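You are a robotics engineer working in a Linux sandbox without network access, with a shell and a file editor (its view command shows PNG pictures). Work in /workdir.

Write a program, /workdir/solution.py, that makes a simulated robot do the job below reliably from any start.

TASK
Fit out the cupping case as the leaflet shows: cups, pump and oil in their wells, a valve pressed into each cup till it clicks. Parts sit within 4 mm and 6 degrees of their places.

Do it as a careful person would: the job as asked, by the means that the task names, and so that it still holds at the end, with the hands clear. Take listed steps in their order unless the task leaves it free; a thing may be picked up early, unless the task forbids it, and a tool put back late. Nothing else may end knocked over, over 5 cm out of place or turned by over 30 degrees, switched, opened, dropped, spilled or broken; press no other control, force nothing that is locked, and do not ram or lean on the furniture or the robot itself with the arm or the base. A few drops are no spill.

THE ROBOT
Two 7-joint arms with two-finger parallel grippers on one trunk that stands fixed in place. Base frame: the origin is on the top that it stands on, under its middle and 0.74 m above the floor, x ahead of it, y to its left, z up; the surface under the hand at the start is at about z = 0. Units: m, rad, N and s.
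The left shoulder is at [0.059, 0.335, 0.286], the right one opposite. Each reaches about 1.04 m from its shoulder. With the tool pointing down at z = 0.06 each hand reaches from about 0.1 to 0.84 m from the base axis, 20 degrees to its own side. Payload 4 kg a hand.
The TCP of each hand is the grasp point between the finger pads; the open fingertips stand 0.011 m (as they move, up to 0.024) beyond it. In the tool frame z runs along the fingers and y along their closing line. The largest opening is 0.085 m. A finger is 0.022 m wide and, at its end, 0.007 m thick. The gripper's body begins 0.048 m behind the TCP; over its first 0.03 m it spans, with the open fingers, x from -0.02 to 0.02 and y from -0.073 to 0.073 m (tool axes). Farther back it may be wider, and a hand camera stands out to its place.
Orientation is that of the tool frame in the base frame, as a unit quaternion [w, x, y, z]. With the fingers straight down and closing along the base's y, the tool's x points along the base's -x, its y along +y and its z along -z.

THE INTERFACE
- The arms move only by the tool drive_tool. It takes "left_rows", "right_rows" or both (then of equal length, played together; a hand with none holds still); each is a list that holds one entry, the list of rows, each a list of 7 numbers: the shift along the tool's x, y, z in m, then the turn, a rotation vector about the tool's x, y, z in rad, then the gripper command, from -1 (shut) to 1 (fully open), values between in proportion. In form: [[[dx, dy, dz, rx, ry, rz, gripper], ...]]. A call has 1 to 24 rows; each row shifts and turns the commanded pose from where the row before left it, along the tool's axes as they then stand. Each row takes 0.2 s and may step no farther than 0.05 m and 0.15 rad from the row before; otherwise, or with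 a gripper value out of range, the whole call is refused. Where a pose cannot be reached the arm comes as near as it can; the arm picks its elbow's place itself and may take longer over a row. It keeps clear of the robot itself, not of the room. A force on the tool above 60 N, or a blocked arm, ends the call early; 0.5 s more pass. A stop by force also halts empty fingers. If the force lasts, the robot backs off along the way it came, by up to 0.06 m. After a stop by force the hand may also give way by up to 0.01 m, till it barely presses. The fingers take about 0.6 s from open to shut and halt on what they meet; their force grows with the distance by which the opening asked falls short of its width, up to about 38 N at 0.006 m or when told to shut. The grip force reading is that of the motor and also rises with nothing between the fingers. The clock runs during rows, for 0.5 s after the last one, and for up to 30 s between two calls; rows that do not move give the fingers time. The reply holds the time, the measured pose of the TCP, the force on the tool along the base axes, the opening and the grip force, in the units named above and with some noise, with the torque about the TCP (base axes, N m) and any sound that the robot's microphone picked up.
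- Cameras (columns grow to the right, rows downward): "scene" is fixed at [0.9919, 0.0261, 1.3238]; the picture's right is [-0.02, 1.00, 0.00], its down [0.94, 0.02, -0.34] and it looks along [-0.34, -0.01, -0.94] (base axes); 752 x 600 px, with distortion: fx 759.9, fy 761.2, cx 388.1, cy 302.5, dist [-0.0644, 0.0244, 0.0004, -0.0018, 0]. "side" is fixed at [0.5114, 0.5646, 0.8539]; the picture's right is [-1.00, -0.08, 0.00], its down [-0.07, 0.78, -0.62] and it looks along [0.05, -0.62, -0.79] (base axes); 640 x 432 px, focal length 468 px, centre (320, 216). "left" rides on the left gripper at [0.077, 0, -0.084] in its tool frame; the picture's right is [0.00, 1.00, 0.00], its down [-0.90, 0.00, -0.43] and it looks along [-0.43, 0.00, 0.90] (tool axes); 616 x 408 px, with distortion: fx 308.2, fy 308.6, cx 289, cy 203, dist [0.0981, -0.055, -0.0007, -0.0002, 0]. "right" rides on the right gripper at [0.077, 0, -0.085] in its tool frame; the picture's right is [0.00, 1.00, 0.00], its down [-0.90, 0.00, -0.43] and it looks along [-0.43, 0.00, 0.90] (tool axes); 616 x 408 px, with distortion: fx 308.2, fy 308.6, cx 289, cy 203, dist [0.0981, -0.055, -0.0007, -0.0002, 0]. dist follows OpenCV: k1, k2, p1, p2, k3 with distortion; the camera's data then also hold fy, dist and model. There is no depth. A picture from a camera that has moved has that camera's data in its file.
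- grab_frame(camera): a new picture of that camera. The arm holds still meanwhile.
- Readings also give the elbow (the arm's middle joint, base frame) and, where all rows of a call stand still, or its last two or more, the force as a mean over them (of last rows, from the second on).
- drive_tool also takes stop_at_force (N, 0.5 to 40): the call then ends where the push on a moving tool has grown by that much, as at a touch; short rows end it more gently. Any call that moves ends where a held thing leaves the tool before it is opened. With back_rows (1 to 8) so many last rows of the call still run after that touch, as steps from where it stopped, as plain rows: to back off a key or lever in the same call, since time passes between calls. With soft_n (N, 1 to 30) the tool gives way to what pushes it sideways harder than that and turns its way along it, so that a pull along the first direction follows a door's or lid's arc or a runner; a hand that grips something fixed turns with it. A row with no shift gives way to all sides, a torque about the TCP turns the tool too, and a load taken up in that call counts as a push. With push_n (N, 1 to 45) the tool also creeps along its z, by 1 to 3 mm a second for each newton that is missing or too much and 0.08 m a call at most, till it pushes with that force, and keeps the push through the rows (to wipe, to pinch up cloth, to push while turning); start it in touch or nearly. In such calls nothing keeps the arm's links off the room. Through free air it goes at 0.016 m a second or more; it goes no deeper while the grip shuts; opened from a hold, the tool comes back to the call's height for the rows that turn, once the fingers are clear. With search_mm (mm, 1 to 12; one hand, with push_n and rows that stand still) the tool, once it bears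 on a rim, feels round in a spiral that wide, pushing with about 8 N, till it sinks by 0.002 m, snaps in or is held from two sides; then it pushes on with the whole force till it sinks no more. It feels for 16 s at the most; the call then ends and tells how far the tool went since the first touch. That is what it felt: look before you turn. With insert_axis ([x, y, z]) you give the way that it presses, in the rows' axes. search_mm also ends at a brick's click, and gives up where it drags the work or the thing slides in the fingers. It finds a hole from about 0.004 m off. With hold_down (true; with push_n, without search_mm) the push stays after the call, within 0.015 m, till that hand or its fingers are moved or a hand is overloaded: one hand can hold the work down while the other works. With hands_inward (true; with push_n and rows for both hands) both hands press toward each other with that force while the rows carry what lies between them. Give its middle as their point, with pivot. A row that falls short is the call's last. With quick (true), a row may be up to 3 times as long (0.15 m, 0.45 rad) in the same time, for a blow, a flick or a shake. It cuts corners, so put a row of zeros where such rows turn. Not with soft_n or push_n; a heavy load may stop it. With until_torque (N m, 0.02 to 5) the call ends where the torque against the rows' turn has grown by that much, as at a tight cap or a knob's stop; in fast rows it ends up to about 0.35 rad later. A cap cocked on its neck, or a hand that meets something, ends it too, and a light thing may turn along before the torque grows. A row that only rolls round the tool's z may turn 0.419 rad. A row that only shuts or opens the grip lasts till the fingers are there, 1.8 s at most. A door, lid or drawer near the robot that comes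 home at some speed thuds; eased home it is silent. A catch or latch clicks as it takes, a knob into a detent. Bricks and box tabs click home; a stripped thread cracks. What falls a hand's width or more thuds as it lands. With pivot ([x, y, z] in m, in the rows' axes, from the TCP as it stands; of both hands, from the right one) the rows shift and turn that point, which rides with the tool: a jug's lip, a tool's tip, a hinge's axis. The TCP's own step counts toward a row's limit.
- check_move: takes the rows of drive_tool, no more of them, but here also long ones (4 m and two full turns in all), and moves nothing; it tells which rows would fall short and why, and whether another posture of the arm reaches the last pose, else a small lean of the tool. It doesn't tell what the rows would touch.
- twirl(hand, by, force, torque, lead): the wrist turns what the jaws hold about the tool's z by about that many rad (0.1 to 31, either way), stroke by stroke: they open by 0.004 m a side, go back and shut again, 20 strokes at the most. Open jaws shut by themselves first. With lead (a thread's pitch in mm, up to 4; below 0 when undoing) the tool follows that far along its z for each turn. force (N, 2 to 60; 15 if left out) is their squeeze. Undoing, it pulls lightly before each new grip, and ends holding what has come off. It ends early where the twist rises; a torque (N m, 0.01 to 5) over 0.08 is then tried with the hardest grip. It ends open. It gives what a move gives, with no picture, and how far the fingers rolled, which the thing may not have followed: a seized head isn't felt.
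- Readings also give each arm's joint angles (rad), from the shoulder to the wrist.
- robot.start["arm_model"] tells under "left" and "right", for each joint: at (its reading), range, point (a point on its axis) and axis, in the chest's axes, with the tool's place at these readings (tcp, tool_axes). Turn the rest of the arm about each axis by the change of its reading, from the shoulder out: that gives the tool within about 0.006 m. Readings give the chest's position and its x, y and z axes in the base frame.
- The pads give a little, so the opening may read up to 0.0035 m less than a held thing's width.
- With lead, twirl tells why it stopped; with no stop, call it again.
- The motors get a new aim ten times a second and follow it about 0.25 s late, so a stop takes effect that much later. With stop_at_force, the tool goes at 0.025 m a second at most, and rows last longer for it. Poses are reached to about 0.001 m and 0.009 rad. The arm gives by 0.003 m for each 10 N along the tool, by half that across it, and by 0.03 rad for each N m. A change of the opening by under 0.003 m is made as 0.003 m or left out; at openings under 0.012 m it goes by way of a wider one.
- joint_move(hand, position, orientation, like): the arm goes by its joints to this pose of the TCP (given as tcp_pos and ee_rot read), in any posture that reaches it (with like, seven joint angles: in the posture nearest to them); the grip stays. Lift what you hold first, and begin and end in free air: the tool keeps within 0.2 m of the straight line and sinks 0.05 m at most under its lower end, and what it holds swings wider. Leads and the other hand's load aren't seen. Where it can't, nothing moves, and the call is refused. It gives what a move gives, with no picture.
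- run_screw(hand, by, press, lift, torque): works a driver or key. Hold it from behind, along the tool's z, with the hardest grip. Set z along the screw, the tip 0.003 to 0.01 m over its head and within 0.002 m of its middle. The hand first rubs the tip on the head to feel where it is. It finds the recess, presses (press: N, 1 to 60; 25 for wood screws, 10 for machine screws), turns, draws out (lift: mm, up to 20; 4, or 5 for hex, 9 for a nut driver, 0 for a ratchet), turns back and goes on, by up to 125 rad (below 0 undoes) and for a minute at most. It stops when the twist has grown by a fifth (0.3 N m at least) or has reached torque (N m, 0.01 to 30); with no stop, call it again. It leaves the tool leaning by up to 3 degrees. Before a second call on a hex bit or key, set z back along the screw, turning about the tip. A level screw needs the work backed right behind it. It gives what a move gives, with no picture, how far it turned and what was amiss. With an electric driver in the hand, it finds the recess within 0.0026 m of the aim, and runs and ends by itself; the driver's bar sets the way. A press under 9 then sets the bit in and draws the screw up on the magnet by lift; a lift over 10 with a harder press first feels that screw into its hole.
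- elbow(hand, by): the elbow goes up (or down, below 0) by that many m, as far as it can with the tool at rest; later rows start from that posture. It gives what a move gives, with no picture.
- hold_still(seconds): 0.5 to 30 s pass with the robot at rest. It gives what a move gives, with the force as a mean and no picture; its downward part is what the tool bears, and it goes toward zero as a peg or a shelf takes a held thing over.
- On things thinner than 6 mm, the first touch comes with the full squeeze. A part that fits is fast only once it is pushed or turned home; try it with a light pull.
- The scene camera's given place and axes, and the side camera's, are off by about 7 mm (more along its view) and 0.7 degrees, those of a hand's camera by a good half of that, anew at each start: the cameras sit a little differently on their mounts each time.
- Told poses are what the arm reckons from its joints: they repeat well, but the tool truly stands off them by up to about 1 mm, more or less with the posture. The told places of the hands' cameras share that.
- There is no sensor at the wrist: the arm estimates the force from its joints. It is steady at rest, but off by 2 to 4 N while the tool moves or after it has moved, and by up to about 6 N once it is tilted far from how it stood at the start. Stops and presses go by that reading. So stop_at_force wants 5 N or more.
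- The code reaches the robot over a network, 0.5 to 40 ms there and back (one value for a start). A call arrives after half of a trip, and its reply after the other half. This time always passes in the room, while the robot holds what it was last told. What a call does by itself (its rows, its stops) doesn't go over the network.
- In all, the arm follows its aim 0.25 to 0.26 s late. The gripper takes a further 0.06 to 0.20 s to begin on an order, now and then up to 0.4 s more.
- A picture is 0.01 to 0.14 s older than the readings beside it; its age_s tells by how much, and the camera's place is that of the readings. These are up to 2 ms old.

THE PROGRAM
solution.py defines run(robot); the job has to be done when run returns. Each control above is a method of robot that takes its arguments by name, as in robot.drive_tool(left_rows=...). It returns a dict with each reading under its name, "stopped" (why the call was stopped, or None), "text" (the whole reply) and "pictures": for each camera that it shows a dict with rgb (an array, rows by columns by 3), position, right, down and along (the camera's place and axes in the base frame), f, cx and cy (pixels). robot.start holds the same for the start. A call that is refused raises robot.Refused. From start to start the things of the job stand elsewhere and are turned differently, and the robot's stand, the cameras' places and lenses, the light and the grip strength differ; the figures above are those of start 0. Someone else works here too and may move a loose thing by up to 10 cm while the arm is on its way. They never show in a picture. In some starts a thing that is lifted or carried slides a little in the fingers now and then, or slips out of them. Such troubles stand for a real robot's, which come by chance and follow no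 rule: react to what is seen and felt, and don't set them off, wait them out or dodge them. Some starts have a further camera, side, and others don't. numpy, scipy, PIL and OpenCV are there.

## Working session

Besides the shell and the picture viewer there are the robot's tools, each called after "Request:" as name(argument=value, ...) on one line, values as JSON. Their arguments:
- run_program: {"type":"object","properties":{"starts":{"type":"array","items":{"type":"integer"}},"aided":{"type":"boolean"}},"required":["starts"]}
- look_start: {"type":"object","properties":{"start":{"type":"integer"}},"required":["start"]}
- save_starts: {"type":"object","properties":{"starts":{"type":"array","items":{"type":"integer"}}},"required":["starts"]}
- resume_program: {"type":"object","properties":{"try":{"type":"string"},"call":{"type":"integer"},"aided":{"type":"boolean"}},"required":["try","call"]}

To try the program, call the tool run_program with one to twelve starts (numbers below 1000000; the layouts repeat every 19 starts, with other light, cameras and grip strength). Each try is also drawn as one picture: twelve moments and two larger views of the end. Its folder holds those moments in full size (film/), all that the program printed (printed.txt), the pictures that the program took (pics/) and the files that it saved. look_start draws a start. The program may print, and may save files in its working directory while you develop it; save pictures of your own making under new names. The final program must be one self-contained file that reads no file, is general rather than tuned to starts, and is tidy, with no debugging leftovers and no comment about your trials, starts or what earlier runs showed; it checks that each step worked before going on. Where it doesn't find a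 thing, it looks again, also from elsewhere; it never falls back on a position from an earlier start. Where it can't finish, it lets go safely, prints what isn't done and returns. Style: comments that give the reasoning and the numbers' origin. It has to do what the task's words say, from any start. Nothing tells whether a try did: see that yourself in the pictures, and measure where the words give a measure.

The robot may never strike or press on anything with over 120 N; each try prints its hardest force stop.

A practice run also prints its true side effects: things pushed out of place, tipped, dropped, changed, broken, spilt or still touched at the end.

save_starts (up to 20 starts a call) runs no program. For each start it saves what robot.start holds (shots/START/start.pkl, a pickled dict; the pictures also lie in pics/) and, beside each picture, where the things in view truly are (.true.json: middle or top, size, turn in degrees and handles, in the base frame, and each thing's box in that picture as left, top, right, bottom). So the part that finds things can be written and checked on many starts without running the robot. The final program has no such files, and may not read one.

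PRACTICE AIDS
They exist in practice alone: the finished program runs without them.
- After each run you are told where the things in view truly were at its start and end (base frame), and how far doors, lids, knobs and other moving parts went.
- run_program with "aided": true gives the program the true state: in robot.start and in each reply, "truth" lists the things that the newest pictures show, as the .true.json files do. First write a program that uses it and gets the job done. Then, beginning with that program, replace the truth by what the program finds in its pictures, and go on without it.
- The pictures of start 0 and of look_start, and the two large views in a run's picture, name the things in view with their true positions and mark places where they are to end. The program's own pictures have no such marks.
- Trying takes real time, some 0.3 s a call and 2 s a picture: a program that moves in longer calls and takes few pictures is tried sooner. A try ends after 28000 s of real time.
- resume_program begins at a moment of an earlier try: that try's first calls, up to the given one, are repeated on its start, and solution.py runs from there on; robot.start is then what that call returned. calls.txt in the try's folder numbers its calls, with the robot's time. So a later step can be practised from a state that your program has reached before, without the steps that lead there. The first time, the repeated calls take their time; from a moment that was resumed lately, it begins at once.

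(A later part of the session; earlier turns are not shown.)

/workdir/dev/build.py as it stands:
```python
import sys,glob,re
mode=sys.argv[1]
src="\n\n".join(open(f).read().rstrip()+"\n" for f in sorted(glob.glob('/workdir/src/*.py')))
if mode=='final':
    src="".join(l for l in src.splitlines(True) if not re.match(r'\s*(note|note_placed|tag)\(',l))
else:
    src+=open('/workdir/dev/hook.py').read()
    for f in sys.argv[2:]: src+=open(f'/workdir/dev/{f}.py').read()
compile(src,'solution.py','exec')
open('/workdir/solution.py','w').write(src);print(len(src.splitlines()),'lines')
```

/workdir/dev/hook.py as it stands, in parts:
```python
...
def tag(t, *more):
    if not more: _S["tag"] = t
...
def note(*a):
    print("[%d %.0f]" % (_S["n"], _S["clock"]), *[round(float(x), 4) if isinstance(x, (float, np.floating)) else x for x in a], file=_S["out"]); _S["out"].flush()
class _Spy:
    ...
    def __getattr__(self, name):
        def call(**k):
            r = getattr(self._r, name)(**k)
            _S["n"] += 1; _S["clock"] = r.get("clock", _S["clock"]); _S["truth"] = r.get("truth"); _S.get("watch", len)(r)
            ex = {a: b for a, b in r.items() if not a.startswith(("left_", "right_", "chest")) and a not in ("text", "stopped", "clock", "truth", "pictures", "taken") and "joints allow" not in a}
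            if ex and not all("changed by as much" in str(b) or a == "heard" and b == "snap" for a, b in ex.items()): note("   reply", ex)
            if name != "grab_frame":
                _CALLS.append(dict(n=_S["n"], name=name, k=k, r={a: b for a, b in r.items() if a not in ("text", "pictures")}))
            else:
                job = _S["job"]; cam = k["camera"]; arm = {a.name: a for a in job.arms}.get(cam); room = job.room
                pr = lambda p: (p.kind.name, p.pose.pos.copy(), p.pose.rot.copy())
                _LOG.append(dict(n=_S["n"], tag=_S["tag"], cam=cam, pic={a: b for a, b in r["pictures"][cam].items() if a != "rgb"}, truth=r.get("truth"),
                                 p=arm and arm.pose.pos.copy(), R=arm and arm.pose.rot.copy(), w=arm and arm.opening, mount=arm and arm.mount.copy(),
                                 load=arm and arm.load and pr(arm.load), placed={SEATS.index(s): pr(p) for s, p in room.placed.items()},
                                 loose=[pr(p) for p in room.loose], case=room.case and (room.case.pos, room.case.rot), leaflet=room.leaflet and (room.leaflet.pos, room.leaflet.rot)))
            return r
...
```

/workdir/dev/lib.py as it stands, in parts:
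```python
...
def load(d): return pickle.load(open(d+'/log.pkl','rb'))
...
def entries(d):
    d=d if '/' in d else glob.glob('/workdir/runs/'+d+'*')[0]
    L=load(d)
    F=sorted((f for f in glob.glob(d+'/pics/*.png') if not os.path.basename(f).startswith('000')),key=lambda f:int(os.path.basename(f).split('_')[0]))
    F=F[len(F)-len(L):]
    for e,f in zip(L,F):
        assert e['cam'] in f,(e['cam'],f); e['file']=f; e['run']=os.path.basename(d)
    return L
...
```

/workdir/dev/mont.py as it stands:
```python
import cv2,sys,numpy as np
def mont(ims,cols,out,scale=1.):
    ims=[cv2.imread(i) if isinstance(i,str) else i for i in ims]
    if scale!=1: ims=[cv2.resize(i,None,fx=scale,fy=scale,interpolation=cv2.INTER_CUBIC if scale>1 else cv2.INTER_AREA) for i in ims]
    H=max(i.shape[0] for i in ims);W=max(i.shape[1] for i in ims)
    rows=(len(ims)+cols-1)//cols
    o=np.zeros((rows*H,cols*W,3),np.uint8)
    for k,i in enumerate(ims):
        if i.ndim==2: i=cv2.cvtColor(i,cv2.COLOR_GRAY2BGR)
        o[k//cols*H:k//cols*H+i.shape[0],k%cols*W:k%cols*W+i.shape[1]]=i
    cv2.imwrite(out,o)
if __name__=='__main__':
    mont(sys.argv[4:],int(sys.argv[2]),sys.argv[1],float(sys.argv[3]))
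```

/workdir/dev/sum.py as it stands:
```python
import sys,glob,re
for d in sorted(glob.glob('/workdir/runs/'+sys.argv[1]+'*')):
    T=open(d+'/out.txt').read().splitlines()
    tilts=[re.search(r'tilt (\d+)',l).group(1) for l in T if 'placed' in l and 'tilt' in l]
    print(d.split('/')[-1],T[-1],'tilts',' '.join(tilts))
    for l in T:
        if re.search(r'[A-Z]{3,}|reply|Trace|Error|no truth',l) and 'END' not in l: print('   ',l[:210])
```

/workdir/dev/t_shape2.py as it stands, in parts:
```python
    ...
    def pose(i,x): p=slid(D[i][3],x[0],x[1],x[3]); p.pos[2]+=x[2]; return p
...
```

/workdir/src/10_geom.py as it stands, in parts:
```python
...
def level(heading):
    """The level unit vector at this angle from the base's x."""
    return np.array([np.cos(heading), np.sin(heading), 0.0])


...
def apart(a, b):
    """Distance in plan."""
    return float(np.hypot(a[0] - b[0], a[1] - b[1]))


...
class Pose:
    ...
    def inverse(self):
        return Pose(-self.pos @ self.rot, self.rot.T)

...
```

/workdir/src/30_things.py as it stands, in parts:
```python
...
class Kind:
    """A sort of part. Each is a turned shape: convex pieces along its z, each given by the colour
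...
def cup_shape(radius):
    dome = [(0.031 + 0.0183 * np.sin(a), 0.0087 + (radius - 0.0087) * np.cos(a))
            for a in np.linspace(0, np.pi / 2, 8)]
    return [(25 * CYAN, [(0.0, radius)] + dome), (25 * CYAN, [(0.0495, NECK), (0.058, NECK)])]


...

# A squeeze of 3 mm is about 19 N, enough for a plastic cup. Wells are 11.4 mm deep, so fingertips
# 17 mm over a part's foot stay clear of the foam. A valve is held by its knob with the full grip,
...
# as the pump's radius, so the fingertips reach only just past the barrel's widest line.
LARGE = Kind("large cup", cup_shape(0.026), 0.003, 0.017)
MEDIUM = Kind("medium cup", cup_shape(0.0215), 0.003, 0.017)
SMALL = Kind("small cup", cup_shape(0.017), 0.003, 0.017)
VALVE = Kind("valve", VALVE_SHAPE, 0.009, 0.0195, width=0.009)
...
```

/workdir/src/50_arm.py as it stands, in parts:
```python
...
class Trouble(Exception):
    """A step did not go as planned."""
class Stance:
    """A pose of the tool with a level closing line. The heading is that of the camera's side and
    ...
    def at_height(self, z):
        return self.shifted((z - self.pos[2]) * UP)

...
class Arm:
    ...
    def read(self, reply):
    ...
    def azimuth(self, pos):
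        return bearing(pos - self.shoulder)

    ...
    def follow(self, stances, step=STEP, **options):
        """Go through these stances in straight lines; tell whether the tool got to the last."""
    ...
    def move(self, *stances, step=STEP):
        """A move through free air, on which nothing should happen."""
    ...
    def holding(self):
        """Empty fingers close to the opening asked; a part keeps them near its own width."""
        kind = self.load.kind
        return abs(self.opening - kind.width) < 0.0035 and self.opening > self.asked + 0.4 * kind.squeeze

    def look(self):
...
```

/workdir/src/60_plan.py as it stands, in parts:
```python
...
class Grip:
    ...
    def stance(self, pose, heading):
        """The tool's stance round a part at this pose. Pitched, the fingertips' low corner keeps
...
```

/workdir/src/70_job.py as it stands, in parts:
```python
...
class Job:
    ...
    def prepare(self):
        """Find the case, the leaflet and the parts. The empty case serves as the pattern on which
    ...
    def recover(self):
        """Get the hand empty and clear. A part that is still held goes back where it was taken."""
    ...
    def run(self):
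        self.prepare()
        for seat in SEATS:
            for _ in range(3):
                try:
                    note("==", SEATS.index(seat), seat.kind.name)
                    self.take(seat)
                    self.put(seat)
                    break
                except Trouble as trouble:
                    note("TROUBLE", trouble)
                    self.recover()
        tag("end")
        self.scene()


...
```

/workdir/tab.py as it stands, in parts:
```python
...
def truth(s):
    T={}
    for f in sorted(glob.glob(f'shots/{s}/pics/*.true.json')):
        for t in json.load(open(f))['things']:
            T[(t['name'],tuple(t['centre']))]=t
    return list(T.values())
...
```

```bash
cd /workdir && grep -v "  press\|^\[.*\] \(part\|case\|held \[\)" runs/016_start101/out.txt | cut -c1-170 | head -60; tail -5 runs/016_start101/out.txt | cut -c1-170; python3 dev/sum.py 016_start102
```

```text
[5 17] locate case 0.9263 [ 0.476 -0.002  0.   ]
[7 24] locate case 0.8812 [ 0.466 -0.007  0.   ]
[7 24] locate leaflet 0.7983 [0.184 0.    0.   ]
[15 37] calibrated 2802 0.9821 [ 1.201  1.521 -1.694  3.954 -1.631  0.954]
[19 49] locate case 0.8498 [ 0.461 -0.01   0.   ]
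[27 61] calibrated 2771 0.947 [ 4.585  3.546 -1.183  4.44   7.092 -4.669]
[27 61] loose pvvvvvvolmmlss
[27 61] == 0 large cup
[30 70] loose msslpvvvvvvolm
[30 70] grip right 0.0 0.0 twist -1.0
[37 77] gripped 0.0508 17.2
[40 81] held err  [ 0.764  0.209 -0.484] tilt 0 est 0
[42 84] lowered True [ 0.459  0.28  -0.744] [1.1 1.2 1.4]
[46 88] inspect large cup True [ 1.326 -0.304 -0.08 ]
[46 88] placed  [0.759 0.78  0.   ] tilt 0 101.0 case err [-0.779  0.667]
[46 88] == 1 large cup
[48 90] loose lmsspvvvvvvom
[48 90] grip right -0.12 0.0 twist -0.1992
[55 98] gripped 0.0496 1.3
[55 98] TROUBLE the fingers did not close on the large cup
[60 102] loose lmsspvvvvvvom
[60 102] == 1 large cup
[62 103] loose lmsspvvvvvvom
[62 103] grip right -0.12 0.0 twist -0.1992
[69 110] gripped 0.0496 0.7
[69 110] TROUBLE the fingers did not close on the large cup
[74 114] loose lmsspvvvvvvom
[74 114] == 1 large cup
[76 116] loose lmsspvvvvvvom
[76 116] grip right -0.12 0.0 twist -0.1992
[83 123] gripped 0.0496 0.5
[83 123] TROUBLE the fingers did not close on the large cup
[88 127] loose lmsspvvvvvvom
[88 127] == 2 medium cup
[89 130]    CHANGE medium vacuum cup [0.413, -0.227, 0.033] 85.0 tilt 0 nearest was [0.482, -0.236, 0.033]
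[90 130] loose lsmmspvvvvvvo
[90 130] grip right 0.0 0.0 twist -1.2
[97 137] gripped 0.0418 17.0
[100 140] held err  [ 1.076  0.606 -0.05 ] tilt 0 est 0
[102 143] lowered False [ 0.302  0.577 -0.476] [0.9 1.6 4.1]
[106 146] inspect medium cup True [ 0.899  0.177 -0.032]
[106 146] placed  [0.442 0.91  0.   ] tilt 0 107.0 case err [-0.802  0.864]
[106 146] == 3 medium cup
[108 149] loose lmsspvvvvvvo
[108 149] grip right 0.0 0.0 twist -1.2
[115 156] gripped 0.0425 17.3
[118 160] held err  [1.01  0.573 0.022] tilt 0 est 0
[120 162] lowered False [ 0.231  0.326 -0.181] [0.5 0.  3.3]
[124 166] inspect medium cup True [ 0.779 -0.239 -0.004]
[124 166] placed  [-0.46   0.108  0.   ] tilt 0 83.0 case err [-0.919  0.871]
[124 166] == 4 small cup
[126 169] loose sslpvvvvvvo
[126 169] grip right 0.0 0.0 twist -1.2
[133 176] gripped 0.0329 20.9
[136 180] held err  [0.826 0.599 0.165] tilt 0 est 0
[138 183] lowered False [ 0.887 -0.291 -0.388] [0.8 0.9 2.5]
[142 187] inspect small cup True [ 1.291 -0.561 -0.012]
[142 187] placed  [ 0.303 -0.508  0.   ] tilt 0 117.0 case err [-0.921  1.025]
[142 187] == 5 small cup
[144 190] loose slpvvvvvvo
  File "solution.py", line 1283, in line_up
    cup = room.in_case(room.placed[SEATS[SEATS.index(seat) - len(CUP_WELLS)]])
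                       ~~~~~~~~~~~^^^^^^^^^^^^^^^^^^^^^^^^^^^^^^^^^^^^^^^^^^^
KeyError: <<run_path>.Part object at 0x7f85fdb6ccd0>
[200 262] END real 242 s, cpu 17 s
016_start102 [318 399] END real 446 s, cpu 24 s tilts 0 0 0 0 0 0 0 0 0 0 1 0 0 3
    [307 382]    CHANGE valve tray [0.207, 0.168, 0.007] 132.0 tilt 0 nearest was [0.207, 0.172, 0.007]
    [312 389]    SLIDE pump [-1.677 -1.328  3.813] tilt 5 4 [0.471, 0.01, 0.022] open 0.032
```

```bash
cd /workdir && sed -n '/== 1 large/,/TROUBLE/p' runs/016_start101/out.txt | head -8 | cut -c1-170; sed -n '/== 13/,$p' runs/016_start102/out.txt | cut -c1-170; cat > /tmp/a.py <<'E'
import sys; sys.path.insert(0,'/workdir/dev')
from lib import *
C=pickle.load(open('runs/016_start101/calls.pkl','rb'))
for c in C:
    if 48<c['n']<58:
        r=c['r']; t=[t for t in r['truth'] if 'large' in t['name'] and t['centre'][0]<.35]
        print(c['n'],np.array(r['right_tcp_pos']),r['right_opening'],r['right_grasp_force'],r['right_force'],r['stopped'],t and t[0]['centre'])
L=entries('runs/016_start101')
mont([e['file'] for e in L if 48<e['n']<57],3,'/tmp/m.png',.75)
E
python3 /tmp/a.py
```

```text
[46 88] == 1 large cup
[48 90] loose lmsspvvvvvvom
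[48 90] grip right -0.12 0.0 twist -0.1992
[51 93] part [-1.783 -0.287 -3.227  1.125] 266 0.8837 0.7024
[53 96] part [-0.426  0.035 -0.466 -0.647] 313 0.8743 0.7102
[55 98] gripped 0.0496 1.3
[55 98] TROUBLE the fingers did not close on the large cup
[60 102] == 1 large cup
[297 371] == 13 pump
[299 374] loose p
[299 374] grip right 0.0 -0.025 twist -0.6357
[302 377] part [-0.613  0.18  -0.375 -1.327] 441 0.7683 0.5649
[304 379] part [ 0.243 -0.527 -0.546 -0.386] 468 0.8313 0.504
[306 381] gripped 0.0259 18.2
[307 382]    CHANGE valve tray [0.207, 0.168, 0.007] 132.0 tilt 0 nearest was [0.207, 0.172, 0.007]
[309 386] held [  0.886   0.933  -0.01   -1.467 -10.231] (202, np.float64(0.8278688524590164)) [  1.295   0.949   0.41  -13.369  -9.971] (222, np.float64(0.91358024691358
[309 386] held err  [-0.787 -0.168 -0.99 ] tilt 5 est 0
[309 386] case [-1.826 -0.539 -0.017 -4.986] 43 0.9348
[311 388] lowered False [-0.558 -0.036  3.021] [ 0.8  0.7 -0.9]
[312 389]    SLIDE pump [-1.677 -1.328  3.813] tilt 5 4 [0.471, 0.01, 0.022] open 0.032
[315 392] case [-0.229  0.407  0.095 -0.115] 190 0.9005
[315 392] part [ 1.226  0.717 -0.012  0.216] 194 0.8083 0.6664
[315 392] inspect pump True [ 1.226  0.717 -0.012]
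[315 392] placed  [-0.242  0.859  0.   ] tilt 3 129.0 case err [-0.231 -0.962]
[318 399] END real 446 s, cpu 24 s
49 [ 0.299  -0.2682  0.1245] 0.0663 0.0 [1.3, 0.9, 0.6] None [0.295, -0.274, 0.029]
50 [ 0.2984 -0.2733  0.0951] 0.0663 0.0 [-0.7, 0.8, 0.9] None [0.295, -0.274, 0.029]
52 [ 0.296  -0.2739  0.0381] 0.0663 0.1 [1.1, 0.6, 1.9] None [0.295, -0.274, 0.029]
54 [ 0.2952 -0.2738  0.0382] 0.0663 0.0 [0.9, 1.1, 1.4] None [0.295, -0.274, 0.029]
55 [ 0.2952 -0.2738  0.0382] 0.0496 1.3 [1.1, 1.8, 0.9] None [0.295, -0.274, 0.029]
57 [ 0.2952 -0.2738  0.0382] 0.0589 0.1 [1.1, 1.8, 0.9] None [0.295, -0.274, 0.029]
```

View /tmp/m.png

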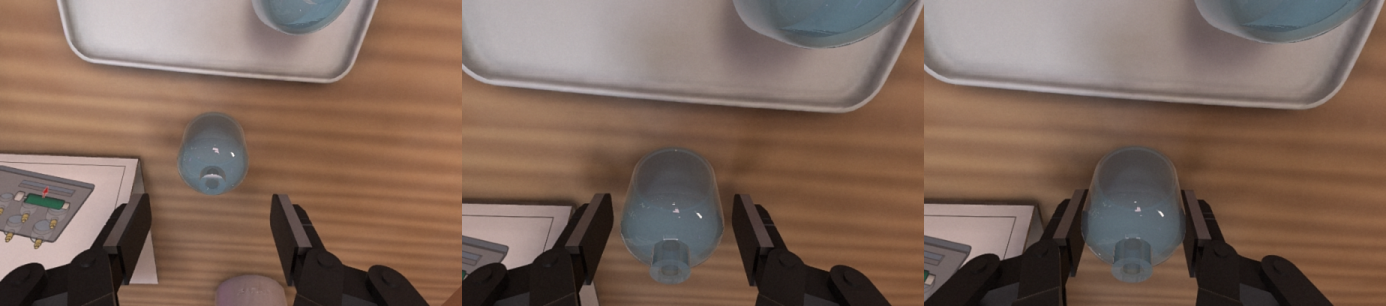

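```bash
cd /workdir && for f in runs/014_*/out.txt runs/016_*/out.txt; do grep "gripped" $f | awk '{printf "%.1f/%.0f ", $4*1000, $5}'; echo; done; cat > /tmp/a.py <<'E'
import sys; sys.path.insert(0,'/workdir/dev')
from lib import *
C=pickle.load(open('runs/016_start102/calls.pkl','rb'))
for c in C:
    if 299<c['n']<310:
        r=c['r']; t=[(t['centre'],t['yaw']) for t in r['truth'] if 'tray' in t['name'] or 'pump' in t['name']]
        print(c['n'],np.array(r['left_tcp_pos']),r['left_opening'],r['left_grasp_force'],r['left_force'],r['stopped'],t)
L=entries('runs/016_start102')
mont([e['file'] for e in L if 298<e['n']<310],4,'/tmp/m.png',.7)
E
python3 /tmp/a.py; grep -n "30[0-9]" runs/016_start102/calls.txt | head -0
```

```text
51.6/18 51.6/20 42.3/18 42.3/18 33.6/19 33.9/19 8.4/40 8.4/40 8.4/40 8.4/40 8.4/40 8.4/40 29.9/18 25.5/22 
51.7/20 50.3/34 42.2/20 42.2/20 33.7/20 34.0/21 8.5/35 8.5/35 8.5/34 8.5/35 8.5/35 8.5/34 29.6/17 25.8/20 
52.0/19 50.7/17 41.5/19 41.5/19 33.7/20 34.0/19 8.5/34 8.5/34 8.5/34 8.5/34 8.5/34 8.5/34 29.6/20 25.5/20 
51.6/18 50.8/17 42.0/17 42.4/17 34.0/17 33.6/17 8.4/36 8.4/36 8.4/36 8.4/36 8.4/36 8.4/36 30.0/21 25.6/18 
50.8/17 49.6/1 49.6/1 49.6/0 41.8/17 42.5/17 32.9/21 33.5/17 8.4/36 8.4/36 
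51.7/17 50.4/17 41.6/17 41.6/17 34.0/18 33.7/18 8.5/36 8.5/37 8.5/37 8.5/37 8.5/37 8.5/37 30.1/17 25.9/18 
300 [0.4004 0.5393 0.38  ] 0.0851 0.0 [-1.3, -0.4, -0.6] None [([0.145, 0.16, 0.017], -138.0), ([0.207, 0.169, 0.007], 132.0)]
301 [0.4004 0.5393 0.38  ] 0.0851 0.0 [-1.3, -0.5, -0.6] None [([0.145, 0.16, 0.017], -138.0), ([0.207, 0.169, 0.007], 132.0)]
303 [0.4005 0.5393 0.38  ] 0.0851 0.0 [-1.3, -0.6, -0.7] None [([0.145, 0.16, 0.017], -138.0), ([0.207, 0.169, 0.007], 132.0)]
305 [0.4005 0.5393 0.38  ] 0.0851 0.1 [-1.3, -0.3, -0.6] None [([0.145, 0.16, 0.017], -138.0), ([0.207, 0.169, 0.007], 132.0)]
306 [0.4005 0.5393 0.38  ] 0.0851 0.0 [-1.1, -0.4, -0.7] None [([0.145, 0.16, 0.017], -138.0), ([0.207, 0.169, 0.007], 132.0)]
307 [0.4005 0.5393 0.38  ] 0.0851 0.2 [-1.3, -0.4, -0.4] None [([0.146, 0.159, 0.045], -138.0), ([0.207, 0.168, 0.007], 132.0)]
308 [0.4006 0.5391 0.38  ] 0.0851 0.0 [-1.2, -0.3, -0.5] None [([0.472, 0.007, 0.046], 130.0), ([0.622, -0.233, 0.006], 137.0)]
```

View /tmp/m.png

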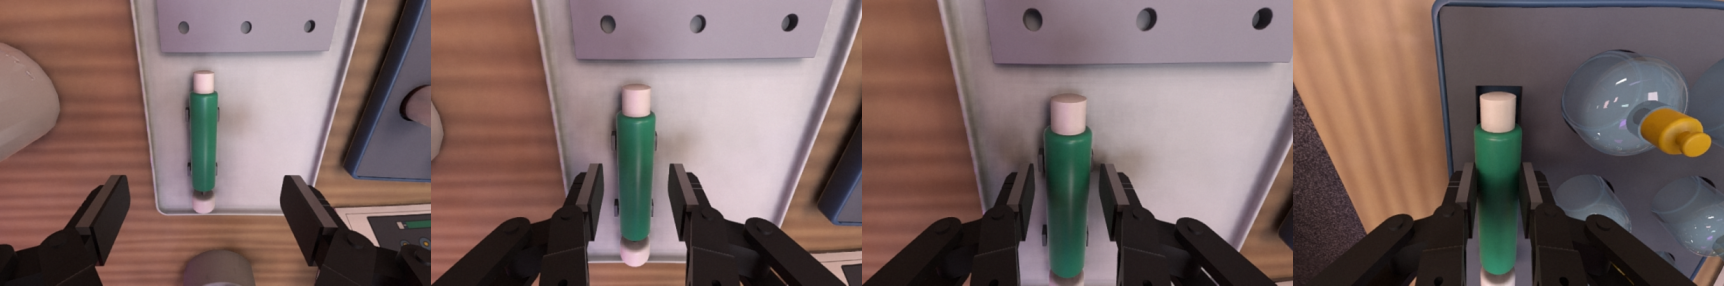

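```bash
cd /workdir && cat > /tmp/a.py <<'E'
import sys,glob; sys.path.insert(0,'/workdir/dev')
from lib import *
F=[]
for d in glob.glob('runs/01[46]*'):
    C=pickle.load(open(d+'/calls.pkl','rb'))
    for c in C:
        for h in('left','right'):
            if h+'_rows' in c['k']:
                ask=(c['k'][h+'_rows'][0][0][6]+1)/2*.085; r=c['r']
                F.append((ask,r[h+'_opening'],r[h+'_grasp_force']))
F=np.array(F)
for a in np.unique(F[:,0].round(3)):
    m=F[:,0].round(3)==a
    if m.sum()>5: print(a,m.sum(),np.percentile(F[m,1],[0,100]),np.percentile(F[m,2],[0,5,50,100]))
E
python3 /tmp/a.py
python3 - <<'E'
p='src/30_things.py'; s=open(p).read()
s=s.replace('''LARGE = Kind("large cup", cup_shape(0.026), 0.003, 0.017)
MEDIUM = Kind("medium cup", cup_shape(0.0215), 0.003, 0.017)''','''LARGE = Kind("large cup", cup_shape(0.026), 0.0042, 0.017)
MEDIUM = Kind("medium cup", cup_shape(0.0215), 0.0037, 0.017)''').replace('cup_shape(0.017), 0.003,','cup_shape(0.017), 0.0033,')
s=s.replace("# A squeeze of 3 mm is about 19 N, enough for a plastic cup. Wells are","# A cup is up to 4 % out of round; 2 mm more than that squeezes it with about 20 N. Wells are")
open(p,'w').write(s)
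p='src/50_arm.py'; s=open(p).read()
s=s.replace('''        """Empty fingers close to the opening asked; a part keeps them near its own width."""
        kind = self.load.kind
        return abs(self.opening - kind.width) < 0.0035 and self.opening > self.asked + 0.4 * kind.squeeze
''','''        """A part keeps the fingers near its own width, and they press on it."""
        return abs(self.opening - self.load.kind.width) < 0.0035 and self.grip_force > 7
''')
open(p,'w').write(s)
p='src/70_job.py'; s=open(p).read()
s=s.replace('''                    self.recover()
        tag("end")''','''                    self.recover()
            else:
                raise Trouble(f"the {seat.kind.name} is not in its place")
        tag("end")''')
open(p,'w').write(s)
E
python3 dev/build.py dev watch
```

```text
0.0 351 [0.0084 0.0085] [33.3 33.6 35.8 40.6]
0.02 14 [0.0203 0.0209] [0.  0.  0.  0.1]
0.021 73 [0.0204 0.0259] [ 0.   0.   0.1 23. ]
0.026 25 [0.0295 0.0301] [16.6  16.82 17.9  21.5 ]
0.028 32 [0.0279 0.0288] [0.  0.  0.  0.1]
0.029 96 [0.0284 0.0296] [0.  0.  0.1 0.2]
0.031 60 [0.0329 0.034 ] [16.7   16.995 19.    21.1  ]
0.032 10 [0.0319 0.032 ] [0.   0.   0.05 0.1 ]
0.036 10 [0.0356 0.0367] [0.  0.  0.  0.1]
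0.04 100 [0.0394 0.0425] [ 0.    0.   17.15 20.6 ]
0.044 20 [0.0437 0.0445] [0.  0.  0.1 0.2]
0.048 48 [0.0479 0.0484] [0.  0.  0.1 0.1]
0.049 82 [0.0487 0.052 ] [ 0.   0.  17.3 34.2]
0.057 48 [0.0567 0.0573] [0.  0.  0.1 0.2]
0.058 28 [0.0575 0.0589] [0.  0.  0.1 0.2]
0.066 56 [0.066  0.0665] [0.  0.  0.  0.2]
0.085 262 [0.0847 0.0853] [0.   0.   0.05 0.2 ]
1518 lines
```

Request:
run_program(starts=[103,104,106,107,108,109], aided=true)

```text
start 103: the program ran to its end; ended at 88 s after 51 calls; force stops 0; side effects: none; picture: runs/017_start103/film.png
truly, at the start (base frame, m): cupping case middle [0.479, 0.023, 0.011], turned 16.0 degrees; large vacuum cup middle [0.407, -0.238, 0.033], turned 82.0 degrees; large vacuum cup middle [0.555, -0.339, 0.033], turned 82.0 degrees; medium vacuum cup middle [0.396, -0.318, 0.033], turned 82.0 degrees; medium vacuum cup middle [0.486, -0.249, 0.033], turned 82.0 degrees; small vacuum cup middle [0.476, -0.328, 0.033], turned 82.0 degrees; small vacuum cup middle [0.566, -0.26, 0.033], turned 82.0 degrees; hand pump middle [0.418, 0.318, 0.017], turned -178.0 degrees; glide oil bottle middle [0.363, 0.232, 0.042], turned 164.0 degrees; cup valve middle [0.573, 0.24, 0.018], turned 92.0 degrees; cup valve middle [0.528, 0.238, 0.018], turned 92.0 degrees; cup valve middle [0.571, 0.29, 0.018], turned 92.0 degrees; cup valve middle [0.526, 0.288, 0.018], turned 92.0 degrees; cup valve middle [0.569, 0.34, 0.018], turned 92.0 degrees; cup valve middle [0.524, 0.338, 0.018], turned 92.0 degrees; cup tray middle [0.481, -0.289, 0.006], turned 82.0 degrees
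truly, at the end (base frame, m): cupping case middle [0.479, 0.023, 0.011], turned 16.0 degrees; large vacuum cup middle [0.423, -0.265, 0.033], turned 82.0 degrees; large vacuum cup middle [0.555, -0.339, 0.033], turned 82.0 degrees; medium vacuum cup middle [0.396, -0.318, 0.033], turned 82.0 degrees; medium vacuum cup middle [0.486, -0.249, 0.033], turned 82.0 degrees; small vacuum cup middle [0.476, -0.328, 0.033], turned 82.0 degrees; small vacuum cup middle [0.566, -0.26, 0.033], turned 82.0 degrees; hand pump middle [0.418, 0.318, 0.017], turned -178.0 degrees; glide oil bottle middle [0.363, 0.232, 0.042], turned 164.0 degrees; cup valve middle [0.573, 0.24, 0.018], turned 92.0 degrees; cup valve middle [0.528, 0.238, 0.018], turned 92.0 degrees; cup valve middle [0.571, 0.29, 0.018], turned 92.0 degrees; cup valve middle [0.526, 0.288, 0.018], turned 92.0 degrees; cup valve middle [0.569, 0.34, 0.018], turned 92.0 degrees; cup valve middle [0.524, 0.338, 0.018], turned 92.0 degrees; cup tray middle [0.481, -0.289, 0.006], turned 82.0 degrees
Not done: the large cup is not in its place

start 104: the program ran to its end; ended at 320 s after 248 calls; force stops 0; side effects: none; picture: runs/017_start104/film.png
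truly, at the start (base frame, m): cupping case middle [0.39, 0.086, 0.011], turned 138.0 degrees; large vacuum cup middle [0.51, -0.131, 0.033], turned 127.0 degrees; large vacuum cup middle [0.686, -0.099, 0.033], turned 127.0 degrees; medium vacuum cup middle [0.558, -0.195, 0.033], turned 127.0 degrees; medium vacuum cup middle [0.574, -0.083, 0.033], turned 127.0 degrees; small vacuum cup middle [0.622, -0.147, 0.033], turned 127.0 degrees; small vacuum cup middle [0.638, -0.035, 0.033], turned 127.0 degrees; hand pump middle [0.121, 0.229, 0.017], turned -135.0 degrees; glide oil bottle middle [0.204, 0.181, 0.042], turned 163.0 degrees; cup valve middle [0.287, 0.277, 0.018], turned 135.0 degrees; cup valve middle [0.256, 0.245, 0.018], turned 135.0 degrees; cup valve middle [0.252, 0.312, 0.018], turned 135.0 degrees; cup valve middle [0.22, 0.281, 0.018], turned 135.0 degrees; cup valve middle [0.217, 0.348, 0.018], turned 135.0 degrees; cup valve middle [0.185, 0.316, 0.018], turned 135.0 degrees; leaflet middle [0.243, -0.203, 0.133], turned 149.0 degrees
truly, at the end (base frame, m): cupping case middle [0.39, 0.086, 0.011], turned 138.0 degrees; large vacuum cup middle [0.416, -0.027, 0.038], turned 132.0 degrees; large vacuum cup middle [0.466, 0.03, 0.038], turned 149.0 degrees; medium vacuum cup middle [0.406, 0.081, 0.038], turned 151.0 degrees; medium vacuum cup middle [0.359, 0.026, 0.038], turned 128.0 degrees; small vacuum cup middle [0.305, 0.074, 0.038], turned 168.0 degrees; small vacuum cup middle [0.354, 0.129, 0.038], turned 157.0 degrees; hand pump middle [0.12, 0.228, 0.017], turned -135.0 degrees; glide oil bottle middle [0.203, 0.18, 0.042], turned 163.0 degrees; cup valve middle [0.406, 0.081, 0.073], turned 138.0 degrees; cup valve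 middle [0.466, 0.03, 0.073], turned 140.0 degrees; cup valve middle [0.416, -0.027, 0.073], turned 136.0 degrees; cup valve middle [0.359, 0.026, 0.073], turned 133.0 degrees; cup valve middle [0.216, 0.347, 0.018], turned 135.0 degrees; cup valve middle [0.185, 0.315, 0.018], turned 135.0 degrees; valve tray middle [0.181, 0.241, 0.007], turned 135.0 degrees
Not done: the valve is not in its place

start 106: the program ran to its end; ended at 418 s after 324 calls; force stops 0; side effects: none; picture: runs/017_start106/film.png
truly, at the start (base frame, m): cupping case middle [0.509, -0.037, 0.011], turned 37.0 degrees; large vacuum cup middle [0.61, -0.233, 0.033], turned 131.0 degrees; large vacuum cup middle [0.783, -0.188, 0.033], turned 131.0 degrees; medium vacuum cup middle [0.662, -0.293, 0.033], turned 131.0 degrees; medium vacuum cup middle [0.67, -0.18, 0.033], turned 131.0 degrees; small vacuum cup middle [0.722, -0.241, 0.033], turned 131.0 degrees; small vacuum cup middle [0.73, -0.128, 0.033], turned 131.0 degrees; hand pump middle [0.225, 0.132, 0.017], turned -123.0 degrees; glide oil bottle middle [0.284, 0.11, 0.042], turned 129.0 degrees; cup valve middle [0.378, 0.213, 0.018], turned 147.0 degrees; cup valve middle [0.354, 0.175, 0.018], turned 147.0 degrees; cup valve middle [0.336, 0.24, 0.018], turned 147.0 degrees; cup valve middle [0.312, 0.203, 0.018], turned 147.0 degrees; cup valve middle [0.294, 0.268, 0.018], turned 147.0 degrees; cup valve middle [0.27, 0.23, 0.018], turned 147.0 degrees; valve tray middle [0.282, 0.157, 0.007], turned 147.0 degrees
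truly, at the end (base frame, m): cupping case middle [0.509, -0.037, 0.011], turned 37.0 degrees; large vacuum cup middle [0.396, -0.041, 0.038], turned 129.0 degrees; large vacuum cup middle [0.44, -0.1, 0.038], turned 117.0 degrees; medium vacuum cup middle [0.457, 0.006, 0.038], turned 145.0 degrees; medium vacuum cup middle [0.5, -0.054, 0.038], turned 127.0 degrees; small vacuum cup middle [0.515, 0.049, 0.038], turned -173.0 degrees; small vacuum cup middle [0.558, -0.01, 0.038], turned 147.0 degrees; hand pump middle [0.535, -0.109, 0.022], turned 37.0 degrees; glide oil bottle middle [0.581, 0.054, 0.047], turned 160.0 degrees; cup valve middle [0.515, 0.049, 0.073], turned 150.0 degrees; cup valve middle [0.457, 0.006, 0.073], turned 150.0 degrees; cup valve middle [0.5, -0.053, 0.073], turned 149.0 degrees; cup valve middle [0.396, -0.041, 0.073], turned 146.0 degrees; cup valve middle [0.558, -0.01, 0.073], turned 146.0 degrees; cup valve middle [0.44, -0.1, 0.073], turned 143.0 degrees

start 107: the program ran to its end; ended at 317 s after 244 calls; force stops 0; side effects: none; picture: runs/017_start107/film.png
truly, at the start (base frame, m): cupping case middle [0.376, -0.01, 0.011], turned 45.0 degrees; large vacuum cup middle [0.489, -0.173, 0.033], turned 131.0 degrees; large vacuum cup middle [0.661, -0.128, 0.033], turned 131.0 degrees; medium vacuum cup middle [0.541, -0.233, 0.033], turned 131.0 degrees; medium vacuum cup middle [0.549, -0.12, 0.033], turned 131.0 degrees; small vacuum cup middle [0.601, -0.18, 0.033], turned 131.0 degrees; small vacuum cup middle [0.609, -0.067, 0.033], turned 131.0 degrees; hand pump middle [0.106, 0.2, 0.017], turned -133.0 degrees; glide oil bottle middle [0.182, 0.074, 0.038], turned 20.0 degrees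; cup valve middle [0.27, 0.255, 0.018], turned 137.0 degrees; cup valve middle [0.24, 0.222, 0.018], turned 137.0 degrees; cup valve middle [0.234, 0.289, 0.018], turned 137.0 degrees; cup valve middle [0.203, 0.256, 0.018], turned 137.0 degrees; cup valve middle [0.197, 0.323, 0.018], turned 137.0 degrees; cup valve middle [0.166, 0.29, 0.018], turned 137.0 degrees; cup tray middle [0.575, -0.15, 0.006], turned 131.0 degrees
truly, at the end (base frame, m): cupping case middle [0.376, -0.01, 0.011], turned 45.0 degrees; large vacuum cup middle [0.264, -0.029, 0.038], turned 134.0 degrees; large vacuum cup middle [0.314, -0.082, 0.038], turned 135.0 degrees; medium vacuum cup middle [0.372, -0.027, 0.038], turned 142.0 degrees; medium vacuum cup middle [0.319, 0.025, 0.038], turned 140.0 degrees; small vacuum cup middle [0.37, 0.076, 0.038], turned -180.0 degrees; small vacuum cup middle [0.422, 0.024, 0.038], turned 173.0 degrees; hand pump middle [0.106, 0.2, 0.017], turned -133.0 degrees; glide oil bottle middle [0.182, 0.074, 0.038], turned 20.0 degrees; cup valve middle [0.319, 0.025, 0.073], turned 133.0 degrees; cup valve middle [0.314, -0.082, 0.073], turned 132.0 degrees; cup valve middle [0.372, -0.027, 0.073], turned 142.0 degrees; cup valve middle [0.264, -0.029, 0.073], turned 140.0 degrees; cup valve middle [0.197, 0.323, 0.018], turned 137.0 degrees; cup valve middle [0.166, 0.29, 0.018], turned 137.0 degrees; valve tray middle [0.166, 0.215, 0.007], turned 137.0 degrees
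Not done: the valve is not in its place

start 108: the program ran to its end; ended at 413 s after 321 calls; force stops 0; side effects: none; picture: runs/017_start108/film.png
truly, at the start (base frame, m): cupping case middle [0.484, -0.015, 0.011], turned 74.0 degrees; large vacuum cup middle [0.602, -0.259, 0.033], turned -90.0 degrees; large vacuum cup middle [0.788, -0.19, 0.033], turned 138.0 degrees; medium vacuum cup middle [0.681, -0.309, 0.033], turned 138.0 degrees; medium vacuum cup middle [0.675, -0.196, 0.033], turned 138.0 degrees; small vacuum cup middle [0.734, -0.25, 0.033], turned 138.0 degrees; small vacuum cup middle [0.728, -0.137, 0.033], turned 138.0 degrees; hand pump middle [0.207, 0.158, 0.017], turned -136.0 degrees; glide oil bottle middle [0.207, 0.073, 0.042], turned -2.0 degrees; cup valve middle [0.375, 0.203, 0.018], turned 134.0 degrees; cup valve middle [0.342, 0.172, 0.018], turned 134.0 degrees; cup valve middle [0.34, 0.239, 0.018], turned 134.0 degrees; cup valve middle [0.308, 0.208, 0.018], turned 134.0 degrees; cup valve middle [0.306, 0.275, 0.018], turned 134.0 degrees; cup valve middle [0.273, 0.244, 0.018], turned 134.0 degrees; leaflet middle [0.249, -0.217, 0.133], turned 135.0 degrees
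truly, at the end (base frame, m): cupping case middle [0.484, -0.015, 0.011], turned 74.0 degrees; large vacuum cup middle [0.395, -0.087, 0.038], turned -62.0 degrees; large vacuum cup middle [0.465, -0.106, 0.038], turned 135.0 degrees; medium vacuum cup middle [0.417, -0.012, 0.038], turned 178.0 degrees; medium vacuum cup middle [0.487, -0.032, 0.038], turned 172.0 degrees; small vacuum cup middle [0.508, 0.038, 0.038], turned 160.0 degrees; small vacuum cup middle [0.437, 0.058, 0.038], turned 156.0 degrees; hand pump middle [0.548, -0.06, 0.022], turned 75.0 degrees; glide oil bottle middle [0.487, 0.101, 0.047], turned 53.0 degrees; cup valve middle [0.487, -0.032, 0.073], turned 132.0 degrees; cup valve middle [0.417, -0.012, 0.073], turned 137.0 degrees; cup valve middle [0.465, -0.106, 0.073], turned 134.0 degrees; cup valve middle [0.395, -0.087, 0.073], turned 139.0 degrees; cup valve middle [0.508, 0.038, 0.073], turned 128.0 degrees; cup valve middle [0.437, 0.058, 0.073], turned 133.0 degrees

start 109: the program ran to its end; ended at 417 s after 323 calls; force stops 0; side effects: none; picture: runs/017_start109/film.png
truly, at the start (base frame, m): cupping case middle [0.437, 0.002, 0.011], turned 96.0 degrees; large vacuum cup middle [0.359, -0.236, 0.033], turned 86.0 degrees; large vacuum cup middle [0.513, -0.327, 0.033], turned 86.0 degrees; medium vacuum cup middle [0.353, -0.316, 0.033], turned 86.0 degrees; medium vacuum cup middle [0.439, -0.242, 0.033], turned 86.0 degrees; small vacuum cup middle [0.433, -0.322, 0.033], turned 86.0 degrees; small vacuum cup middle [0.518, -0.247, 0.033], turned 86.0 degrees; hand pump middle [0.421, 0.318, 0.017], turned -175.0 degrees; glide oil bottle middle [0.375, 0.209, 0.042], turned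 38.0 degrees; cup valve middle [0.58, 0.249, 0.018], turned 95.0 degrees; cup valve middle [0.535, 0.245, 0.018], turned 95.0 degrees; cup valve middle [0.575, 0.299, 0.018], turned 95.0 degrees; cup valve middle [0.531, 0.294, 0.018], turned 95.0 degrees; cup valve middle [0.571, 0.348, 0.018], turned 95.0 degrees; cup valve middle [0.526, 0.344, 0.018], turned 95.0 degrees; cup tray middle [0.436, -0.282, 0.006], turned 86.0 degrees
truly, at the end (base frame, m): cupping case middle [0.437, 0.002, 0.011], turned 96.0 degrees; large vacuum cup middle [0.382, -0.097, 0.038], turned 93.0 degrees; large vacuum cup middle [0.456, -0.091, 0.038], turned 106.0 degrees; medium vacuum cup middle [0.448, -0.013, 0.038], turned 100.0 degrees; medium vacuum cup middle [0.374, -0.021, 0.038], turned 107.0 degrees; small vacuum cup middle [0.367, 0.051, 0.038], turned 124.0 degrees; small vacuum cup middle [0.439, 0.058, 0.038], turned 110.0 degrees; hand pump middle [0.513, -0.016, 0.022], turned 96.0 degrees; glide oil bottle middle [0.396, 0.11, 0.047], turned 38.0 degrees; cup valve middle [0.439, 0.058, 0.073], turned 91.0 degrees; cup valve middle [0.367, 0.051, 0.073], turned 97.0 degrees; cup valve middle [0.448, -0.013, 0.073], turned 92.0 degrees; cup valve middle [0.374, -0.021, 0.073], turned 98.0 degrees; cup valve middle [0.456, -0.091, 0.073], turned 93.0 degrees; cup valve middle [0.382, -0.097, 0.073], turned 96.0 degrees
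```

```bash
cd /workdir && python3 dev/sum.py 017 | cut -c1-190
```

```text
017_start103 [51 88] END real 73 s, cpu 9 s tilts 
    [28 63]    PHANTOM medium cup [0.595 0.35  0.004]
    [33 74]    CHANGE large vacuum cup [0.423, -0.265, 0.033] 82.0 tilt 0 nearest was [0.407, -0.238, 0.033]
    [38 79] TROUBLE the fingers did not close on the large cup
    [43 83]    PHANTOM large cup [ 0.407 -0.237 -0.   ]
    [43 83] TROUBLE no arm can take the large cup to its place
    [47 86]    PHANTOM large cup [ 0.407 -0.237 -0.   ]
    [47 86] TROUBLE no arm can take the large cup to its place
    [51 88]    PHANTOM large cup [ 0.407 -0.237 -0.   ]
017_start104 [248 320] END real 377 s, cpu 22 s tilts 0 0 0 0 0 0 0 0 0 0
    [210 283]    PHANTOM pump [0.122 0.229 0.017]
    [234 311]    reply {'right hand out of reach, approached as far as the arm can': 'row 17 (row 17: the arm is stretched; short by 0.031 m and 0.122 rad)'}
    [234 311] TROUBLE the right arm was stopped on its way
    [239 315]    reply {'right hand out of reach, approached as far as the arm can': 'row 2 (row 2: the arm would meet the other arm; short by 0.016 m and 0.07 rad)'}
    [239 315] TROUBLE the right arm was stopped on its way
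    [244 318]    reply {'right hand out of reach, approached as far as the arm can': 'row 2 (row 2: the arm would meet the other arm; short by 0.016 m and 0.07 rad)'}
    [244 318] TROUBLE the right arm was stopped on its way
017_start106 [324 418] END real 486 s, cpu 24 s tilts 0 0 0 0 0 0 0 0 0 2 0 0 0 14
    [40 80] held err OFF [ 1.881 -0.255 -3.013] tilt 0 est 2
    [318 408]    SLIDE pump [-0.474 -3.003  3.996] tilt 5 14 [0.535, -0.109, 0.022] open 0.032
017_start107 [244 317] END real 361 s, cpu 21 s tilts 0 0 0 0 0 0 0 0 0 0
    [39 79] held err OFF [ 1.256  0.411 -3.5  ] tilt 0 est 2
    [230 308]    reply {'right hand out of reach, approached as far as the arm can': 'row 20 (row 20: the arm would meet the other arm; short by 0.034 m and 0.087 rad)'}
    [230 308] TROUBLE the right arm was stopped on its way
    [235 311]    reply {'right hand out of reach, approached as far as the arm can': 'row 2 (row 2: the arm would meet the other arm; short by 0.017 m and 0.035 rad)'}
    [235 311] TROUBLE the right arm was stopped on its way
    [240 315]    reply {'right hand out of reach, approached as far as the arm can': 'row 2 (row 2: the arm would meet the other arm; short by 0.017 m and 0.035 rad)'}
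    [240 315] TROUBLE the right arm was stopped on its way
017_start108 [321 413] END real 483 s, cpu 25 s tilts 0 0 0 0 0 0 0 1 0 0 0 0 0 9
    [315 404]    SLIDE pump [ 1.115 -0.334  4.31 ] tilt 6 9 [0.548, -0.06, 0.022] open 0.032
017_start109 [323 417] END real 480 s, cpu 23 s tilts 0 0 0 0 0 0 0 0 0 0 0 0 0 8
    [27 61]    PHANTOM valve [0.367 0.222 0.004]
    [27 61]    PHANTOM medium cup [0.599 0.353 0.004]
    [112 164] held err OFF [ 2.506 -0.351 -0.75 ] tilt 1 est 0
    [317 405]    SLIDE pump [0.017 0.007 4.1  ] tilt 6 8 [0.513, -0.016, 0.022] open 0.032
```

```bash
cd /workdir
sed -n '/== 0 large/,/TROUBLE/p' runs/017_start103/out.txt | head -9 | cut -c1-150; cat dev/xp.py; cat > /tmp/a.py <<'E'
import sys; sys.path.insert(0,'/workdir/dev')
from lib import *
C=pickle.load(open('runs/017_start103/calls.pkl','rb'))
for c in C:
    if 28<c['n']<40:
        r=c['r']; t=[t['centre'] for t in r['truth'] if 'large' in t['name'] and t['centre'][0]<.45]
        print(c['n'],r['clock'],np.array(r['right_tcp_pos']),r['right_opening'],r['right_force'],r['stopped'],t)
L=entries('runs/017_start103')
mont([e['file'] for e in L if 28<e['n']<40],4,'/tmp/m.png',.6)
for s in range(19):
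    T=truth(s); V=[t['centre'] for t in T if 'cup valve' in t['name']]
    print(s,sorted(int(apart(v,(.059,.335))*1e3) for v in V)[:3],max(int(apart(v,(.059,-.335))*1e3) for v in V),end=' | ')
E
python3 /tmp/a.py
```

```text
[28 63] == 0 large cup
[31 71] loose mlmpvvvvvvolssm
[31 71] grip right 0.0 0.0 twist -1.2
[33 74]    CHANGE large vacuum cup [0.423, -0.265, 0.033] 82.0 tilt 0 nearest was [0.407, -0.238, 0.033]
[34 74] part [ 1.374 -2.399 -0.871  1.052] 163 0.5362 0.5763
[36 77] part [-1.737  3.421 -3.23   0.636] 132 0.3848 0.2476
[38 79] gripped 0.0481 0.0
[38 79] TROUBLE the fingers did not close on the large cup
[43 83] == 0 large cup
RES = ('009_start0', 176, 6)
_OFF = iter([(2.2, 0), (-1.5, 0), (-2.2, 0), (2.2, 0), (0, 2.2), (1.5, 0)])
_press = Job.press
def _press2(self, arm, target):
    o = next(_OFF); note("OFFSET", o, "twist", target.heading - arm.azimuth(target.pos))
    t = target.shifted(target.pose.rot @ np.array([*o, 0]) / 1e3); arm.move(t.shifted(0.014 * UP)); arm.move(t.shifted(0.010 * UP))
    _press(self, arm, t)
Job.press = _press2
def _jrun(self):
    self.prepare()
    for seat in SEATS[6:12]:
        try: self.put(self.take(seat), seat)
        except Trouble as t: note("TROUBLE", t); self.recover()
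Job.run = _jrun
29 70.0 [ 0.4155 -0.2148  0.1264] 0.0851 [0.2, 0.2, 0.1] None [[0.407, -0.238, 0.033]]
30 71.3 [ 0.4063 -0.2387  0.1241] 0.0851 [1.6, -0.7, 0.2] None [[0.407, -0.238, 0.033]]
32 72.8 [ 0.4064 -0.2386  0.1241] 0.0659 [1.6, -0.7, 0.2] None [[0.407, -0.238, 0.033]]
33 73.8 [ 0.4076 -0.2385  0.0932] 0.0662 [1.3, -0.4, 0.8] None [[0.423, -0.265, 0.033]]
35 76.6 [ 0.4088 -0.2397  0.04  ] 0.0659 [1.2, -0.5, 1.9] None [[0.423, -0.265, 0.033]]
37 77.5 [ 0.4065 -0.2363  0.0366] 0.0659 [0.8, 0.0, 2.2] None [[0.423, -0.265, 0.033]]
38 78.7 [ 0.4069 -0.2367  0.0367] 0.0481 [0.8, -0.1, 2.2] None [[0.423, -0.265, 0.033]]
0 [234, 253, 282] 651 | 1 [228, 244, 276] 662 | 2 [465, 484, 507] 778 | 3 [511, 511, 517] 885 | 4 [223, 239, 270] 678 | 5 [177, 198, 224] 650 | 6 [446, 451, 462] 828 | 7 [178, 197, 227] 639 | 8 [465, 469, 478] 846 | 9 [127, 158, 169] 701 | 10 [489, 496, 510] 737 | 11 [235, 244, 285] 647 | 12 [116, 138, 164] 672 | 13 [232, 254, 279] 658 | 14 [467, 473, 484] 853 | 15 [252, 279, 296] 648 | 16 [216, 232, 265] 662 | 17 [234, 253, 282] 651 | 18 [231, 252, 278] 666 | 
```

View /tmp/m.png

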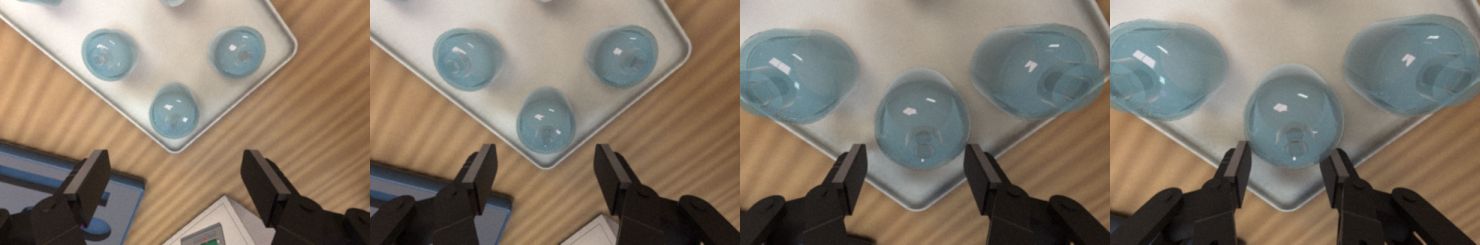

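```bash
cd /workdir && cat > dev/xp.py <<'E'
RES = ('017_start107', 228, 10)
def _rows(arm, stances):
    way, last = [], arm.stance
    poses = [arm.pose] + [s.pose for s in stances]
    return [[*map(float, s.pos), *map(float, Rotation.from_matrix(s.rot).as_rotvec()), -0.3] for s in (a.inverse() @ b for a, b in zip(poses, poses[1:]))]
def _jrun(self):
    self.prepare(); R, L = self.arms
    R.move(R.stance.at_height(0.16)); R.move(Stance((0.33, 0.2, 0.14), R.azimuth(np.array((0.33, 0.2, 0)))))
    first = True
    for az, reach, z in ((0.55, 0.40, 0.38), (1.2, 0.45, 0.38), (1.57, 0.55, 0.35), (1.57, 0.35, 0.40), (0.9, 0.6, 0.33)):
        a0 = L.azimuth(L.pose.pos); r0 = apart(L.pose.pos, L.shoulder)
        L.follow([Stance(L.shoulder + r * level(a), a).at_height(z) for a, r in np.linspace((a0, r0), (az, reach), 6)])
        note("LEFT", az, reach, L.pose.pos, np.round(L.joints, 2), L.elbow)
        for v in ((0.197, 0.323), (0.166, 0.29), (0.185, 0.316)):
            out = []
            for twist in (-1.6, -0.8, 0, 0.8, 1.6):
                p = np.array((*v, 0.125)); h = R.azimuth(p) + twist
                r = self.robot.check_move(right_rows=[_rows(R, [Stance(R.stance.pos, h), Stance(p, h), Stance(p, h).at_height(0.048)])])
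                if first: note({k: v for k, v in r.items() if k not in ("pictures", "truth")}); first = False
                import re
                out.append(re.findall(r"row (\d)[^;]*?(other arm|stretched|itself|limit)[^;]*; short by ([\d.]+)", r["text"]) or r["text"][:30])
            note("  ", v, out)
Job.run = _jrun
E
sed -i 's/if ex and not all(/if ex and name != "check_move" and not all(/' dev/hook.py; python3 dev/build.py dev resume xp; sed -n 226,232p runs/017_start107/calls.txt | cut -c1-100
```

```text
1501 lines
226 300.2 s drive_tool
227 301.3 s drive_tool
228 302.8 s drive_tool
229 302.9 s grab_frame
230 307.6 s drive_tool
231 307.6 s grab_frame
232 308.6 s drive_tool
```

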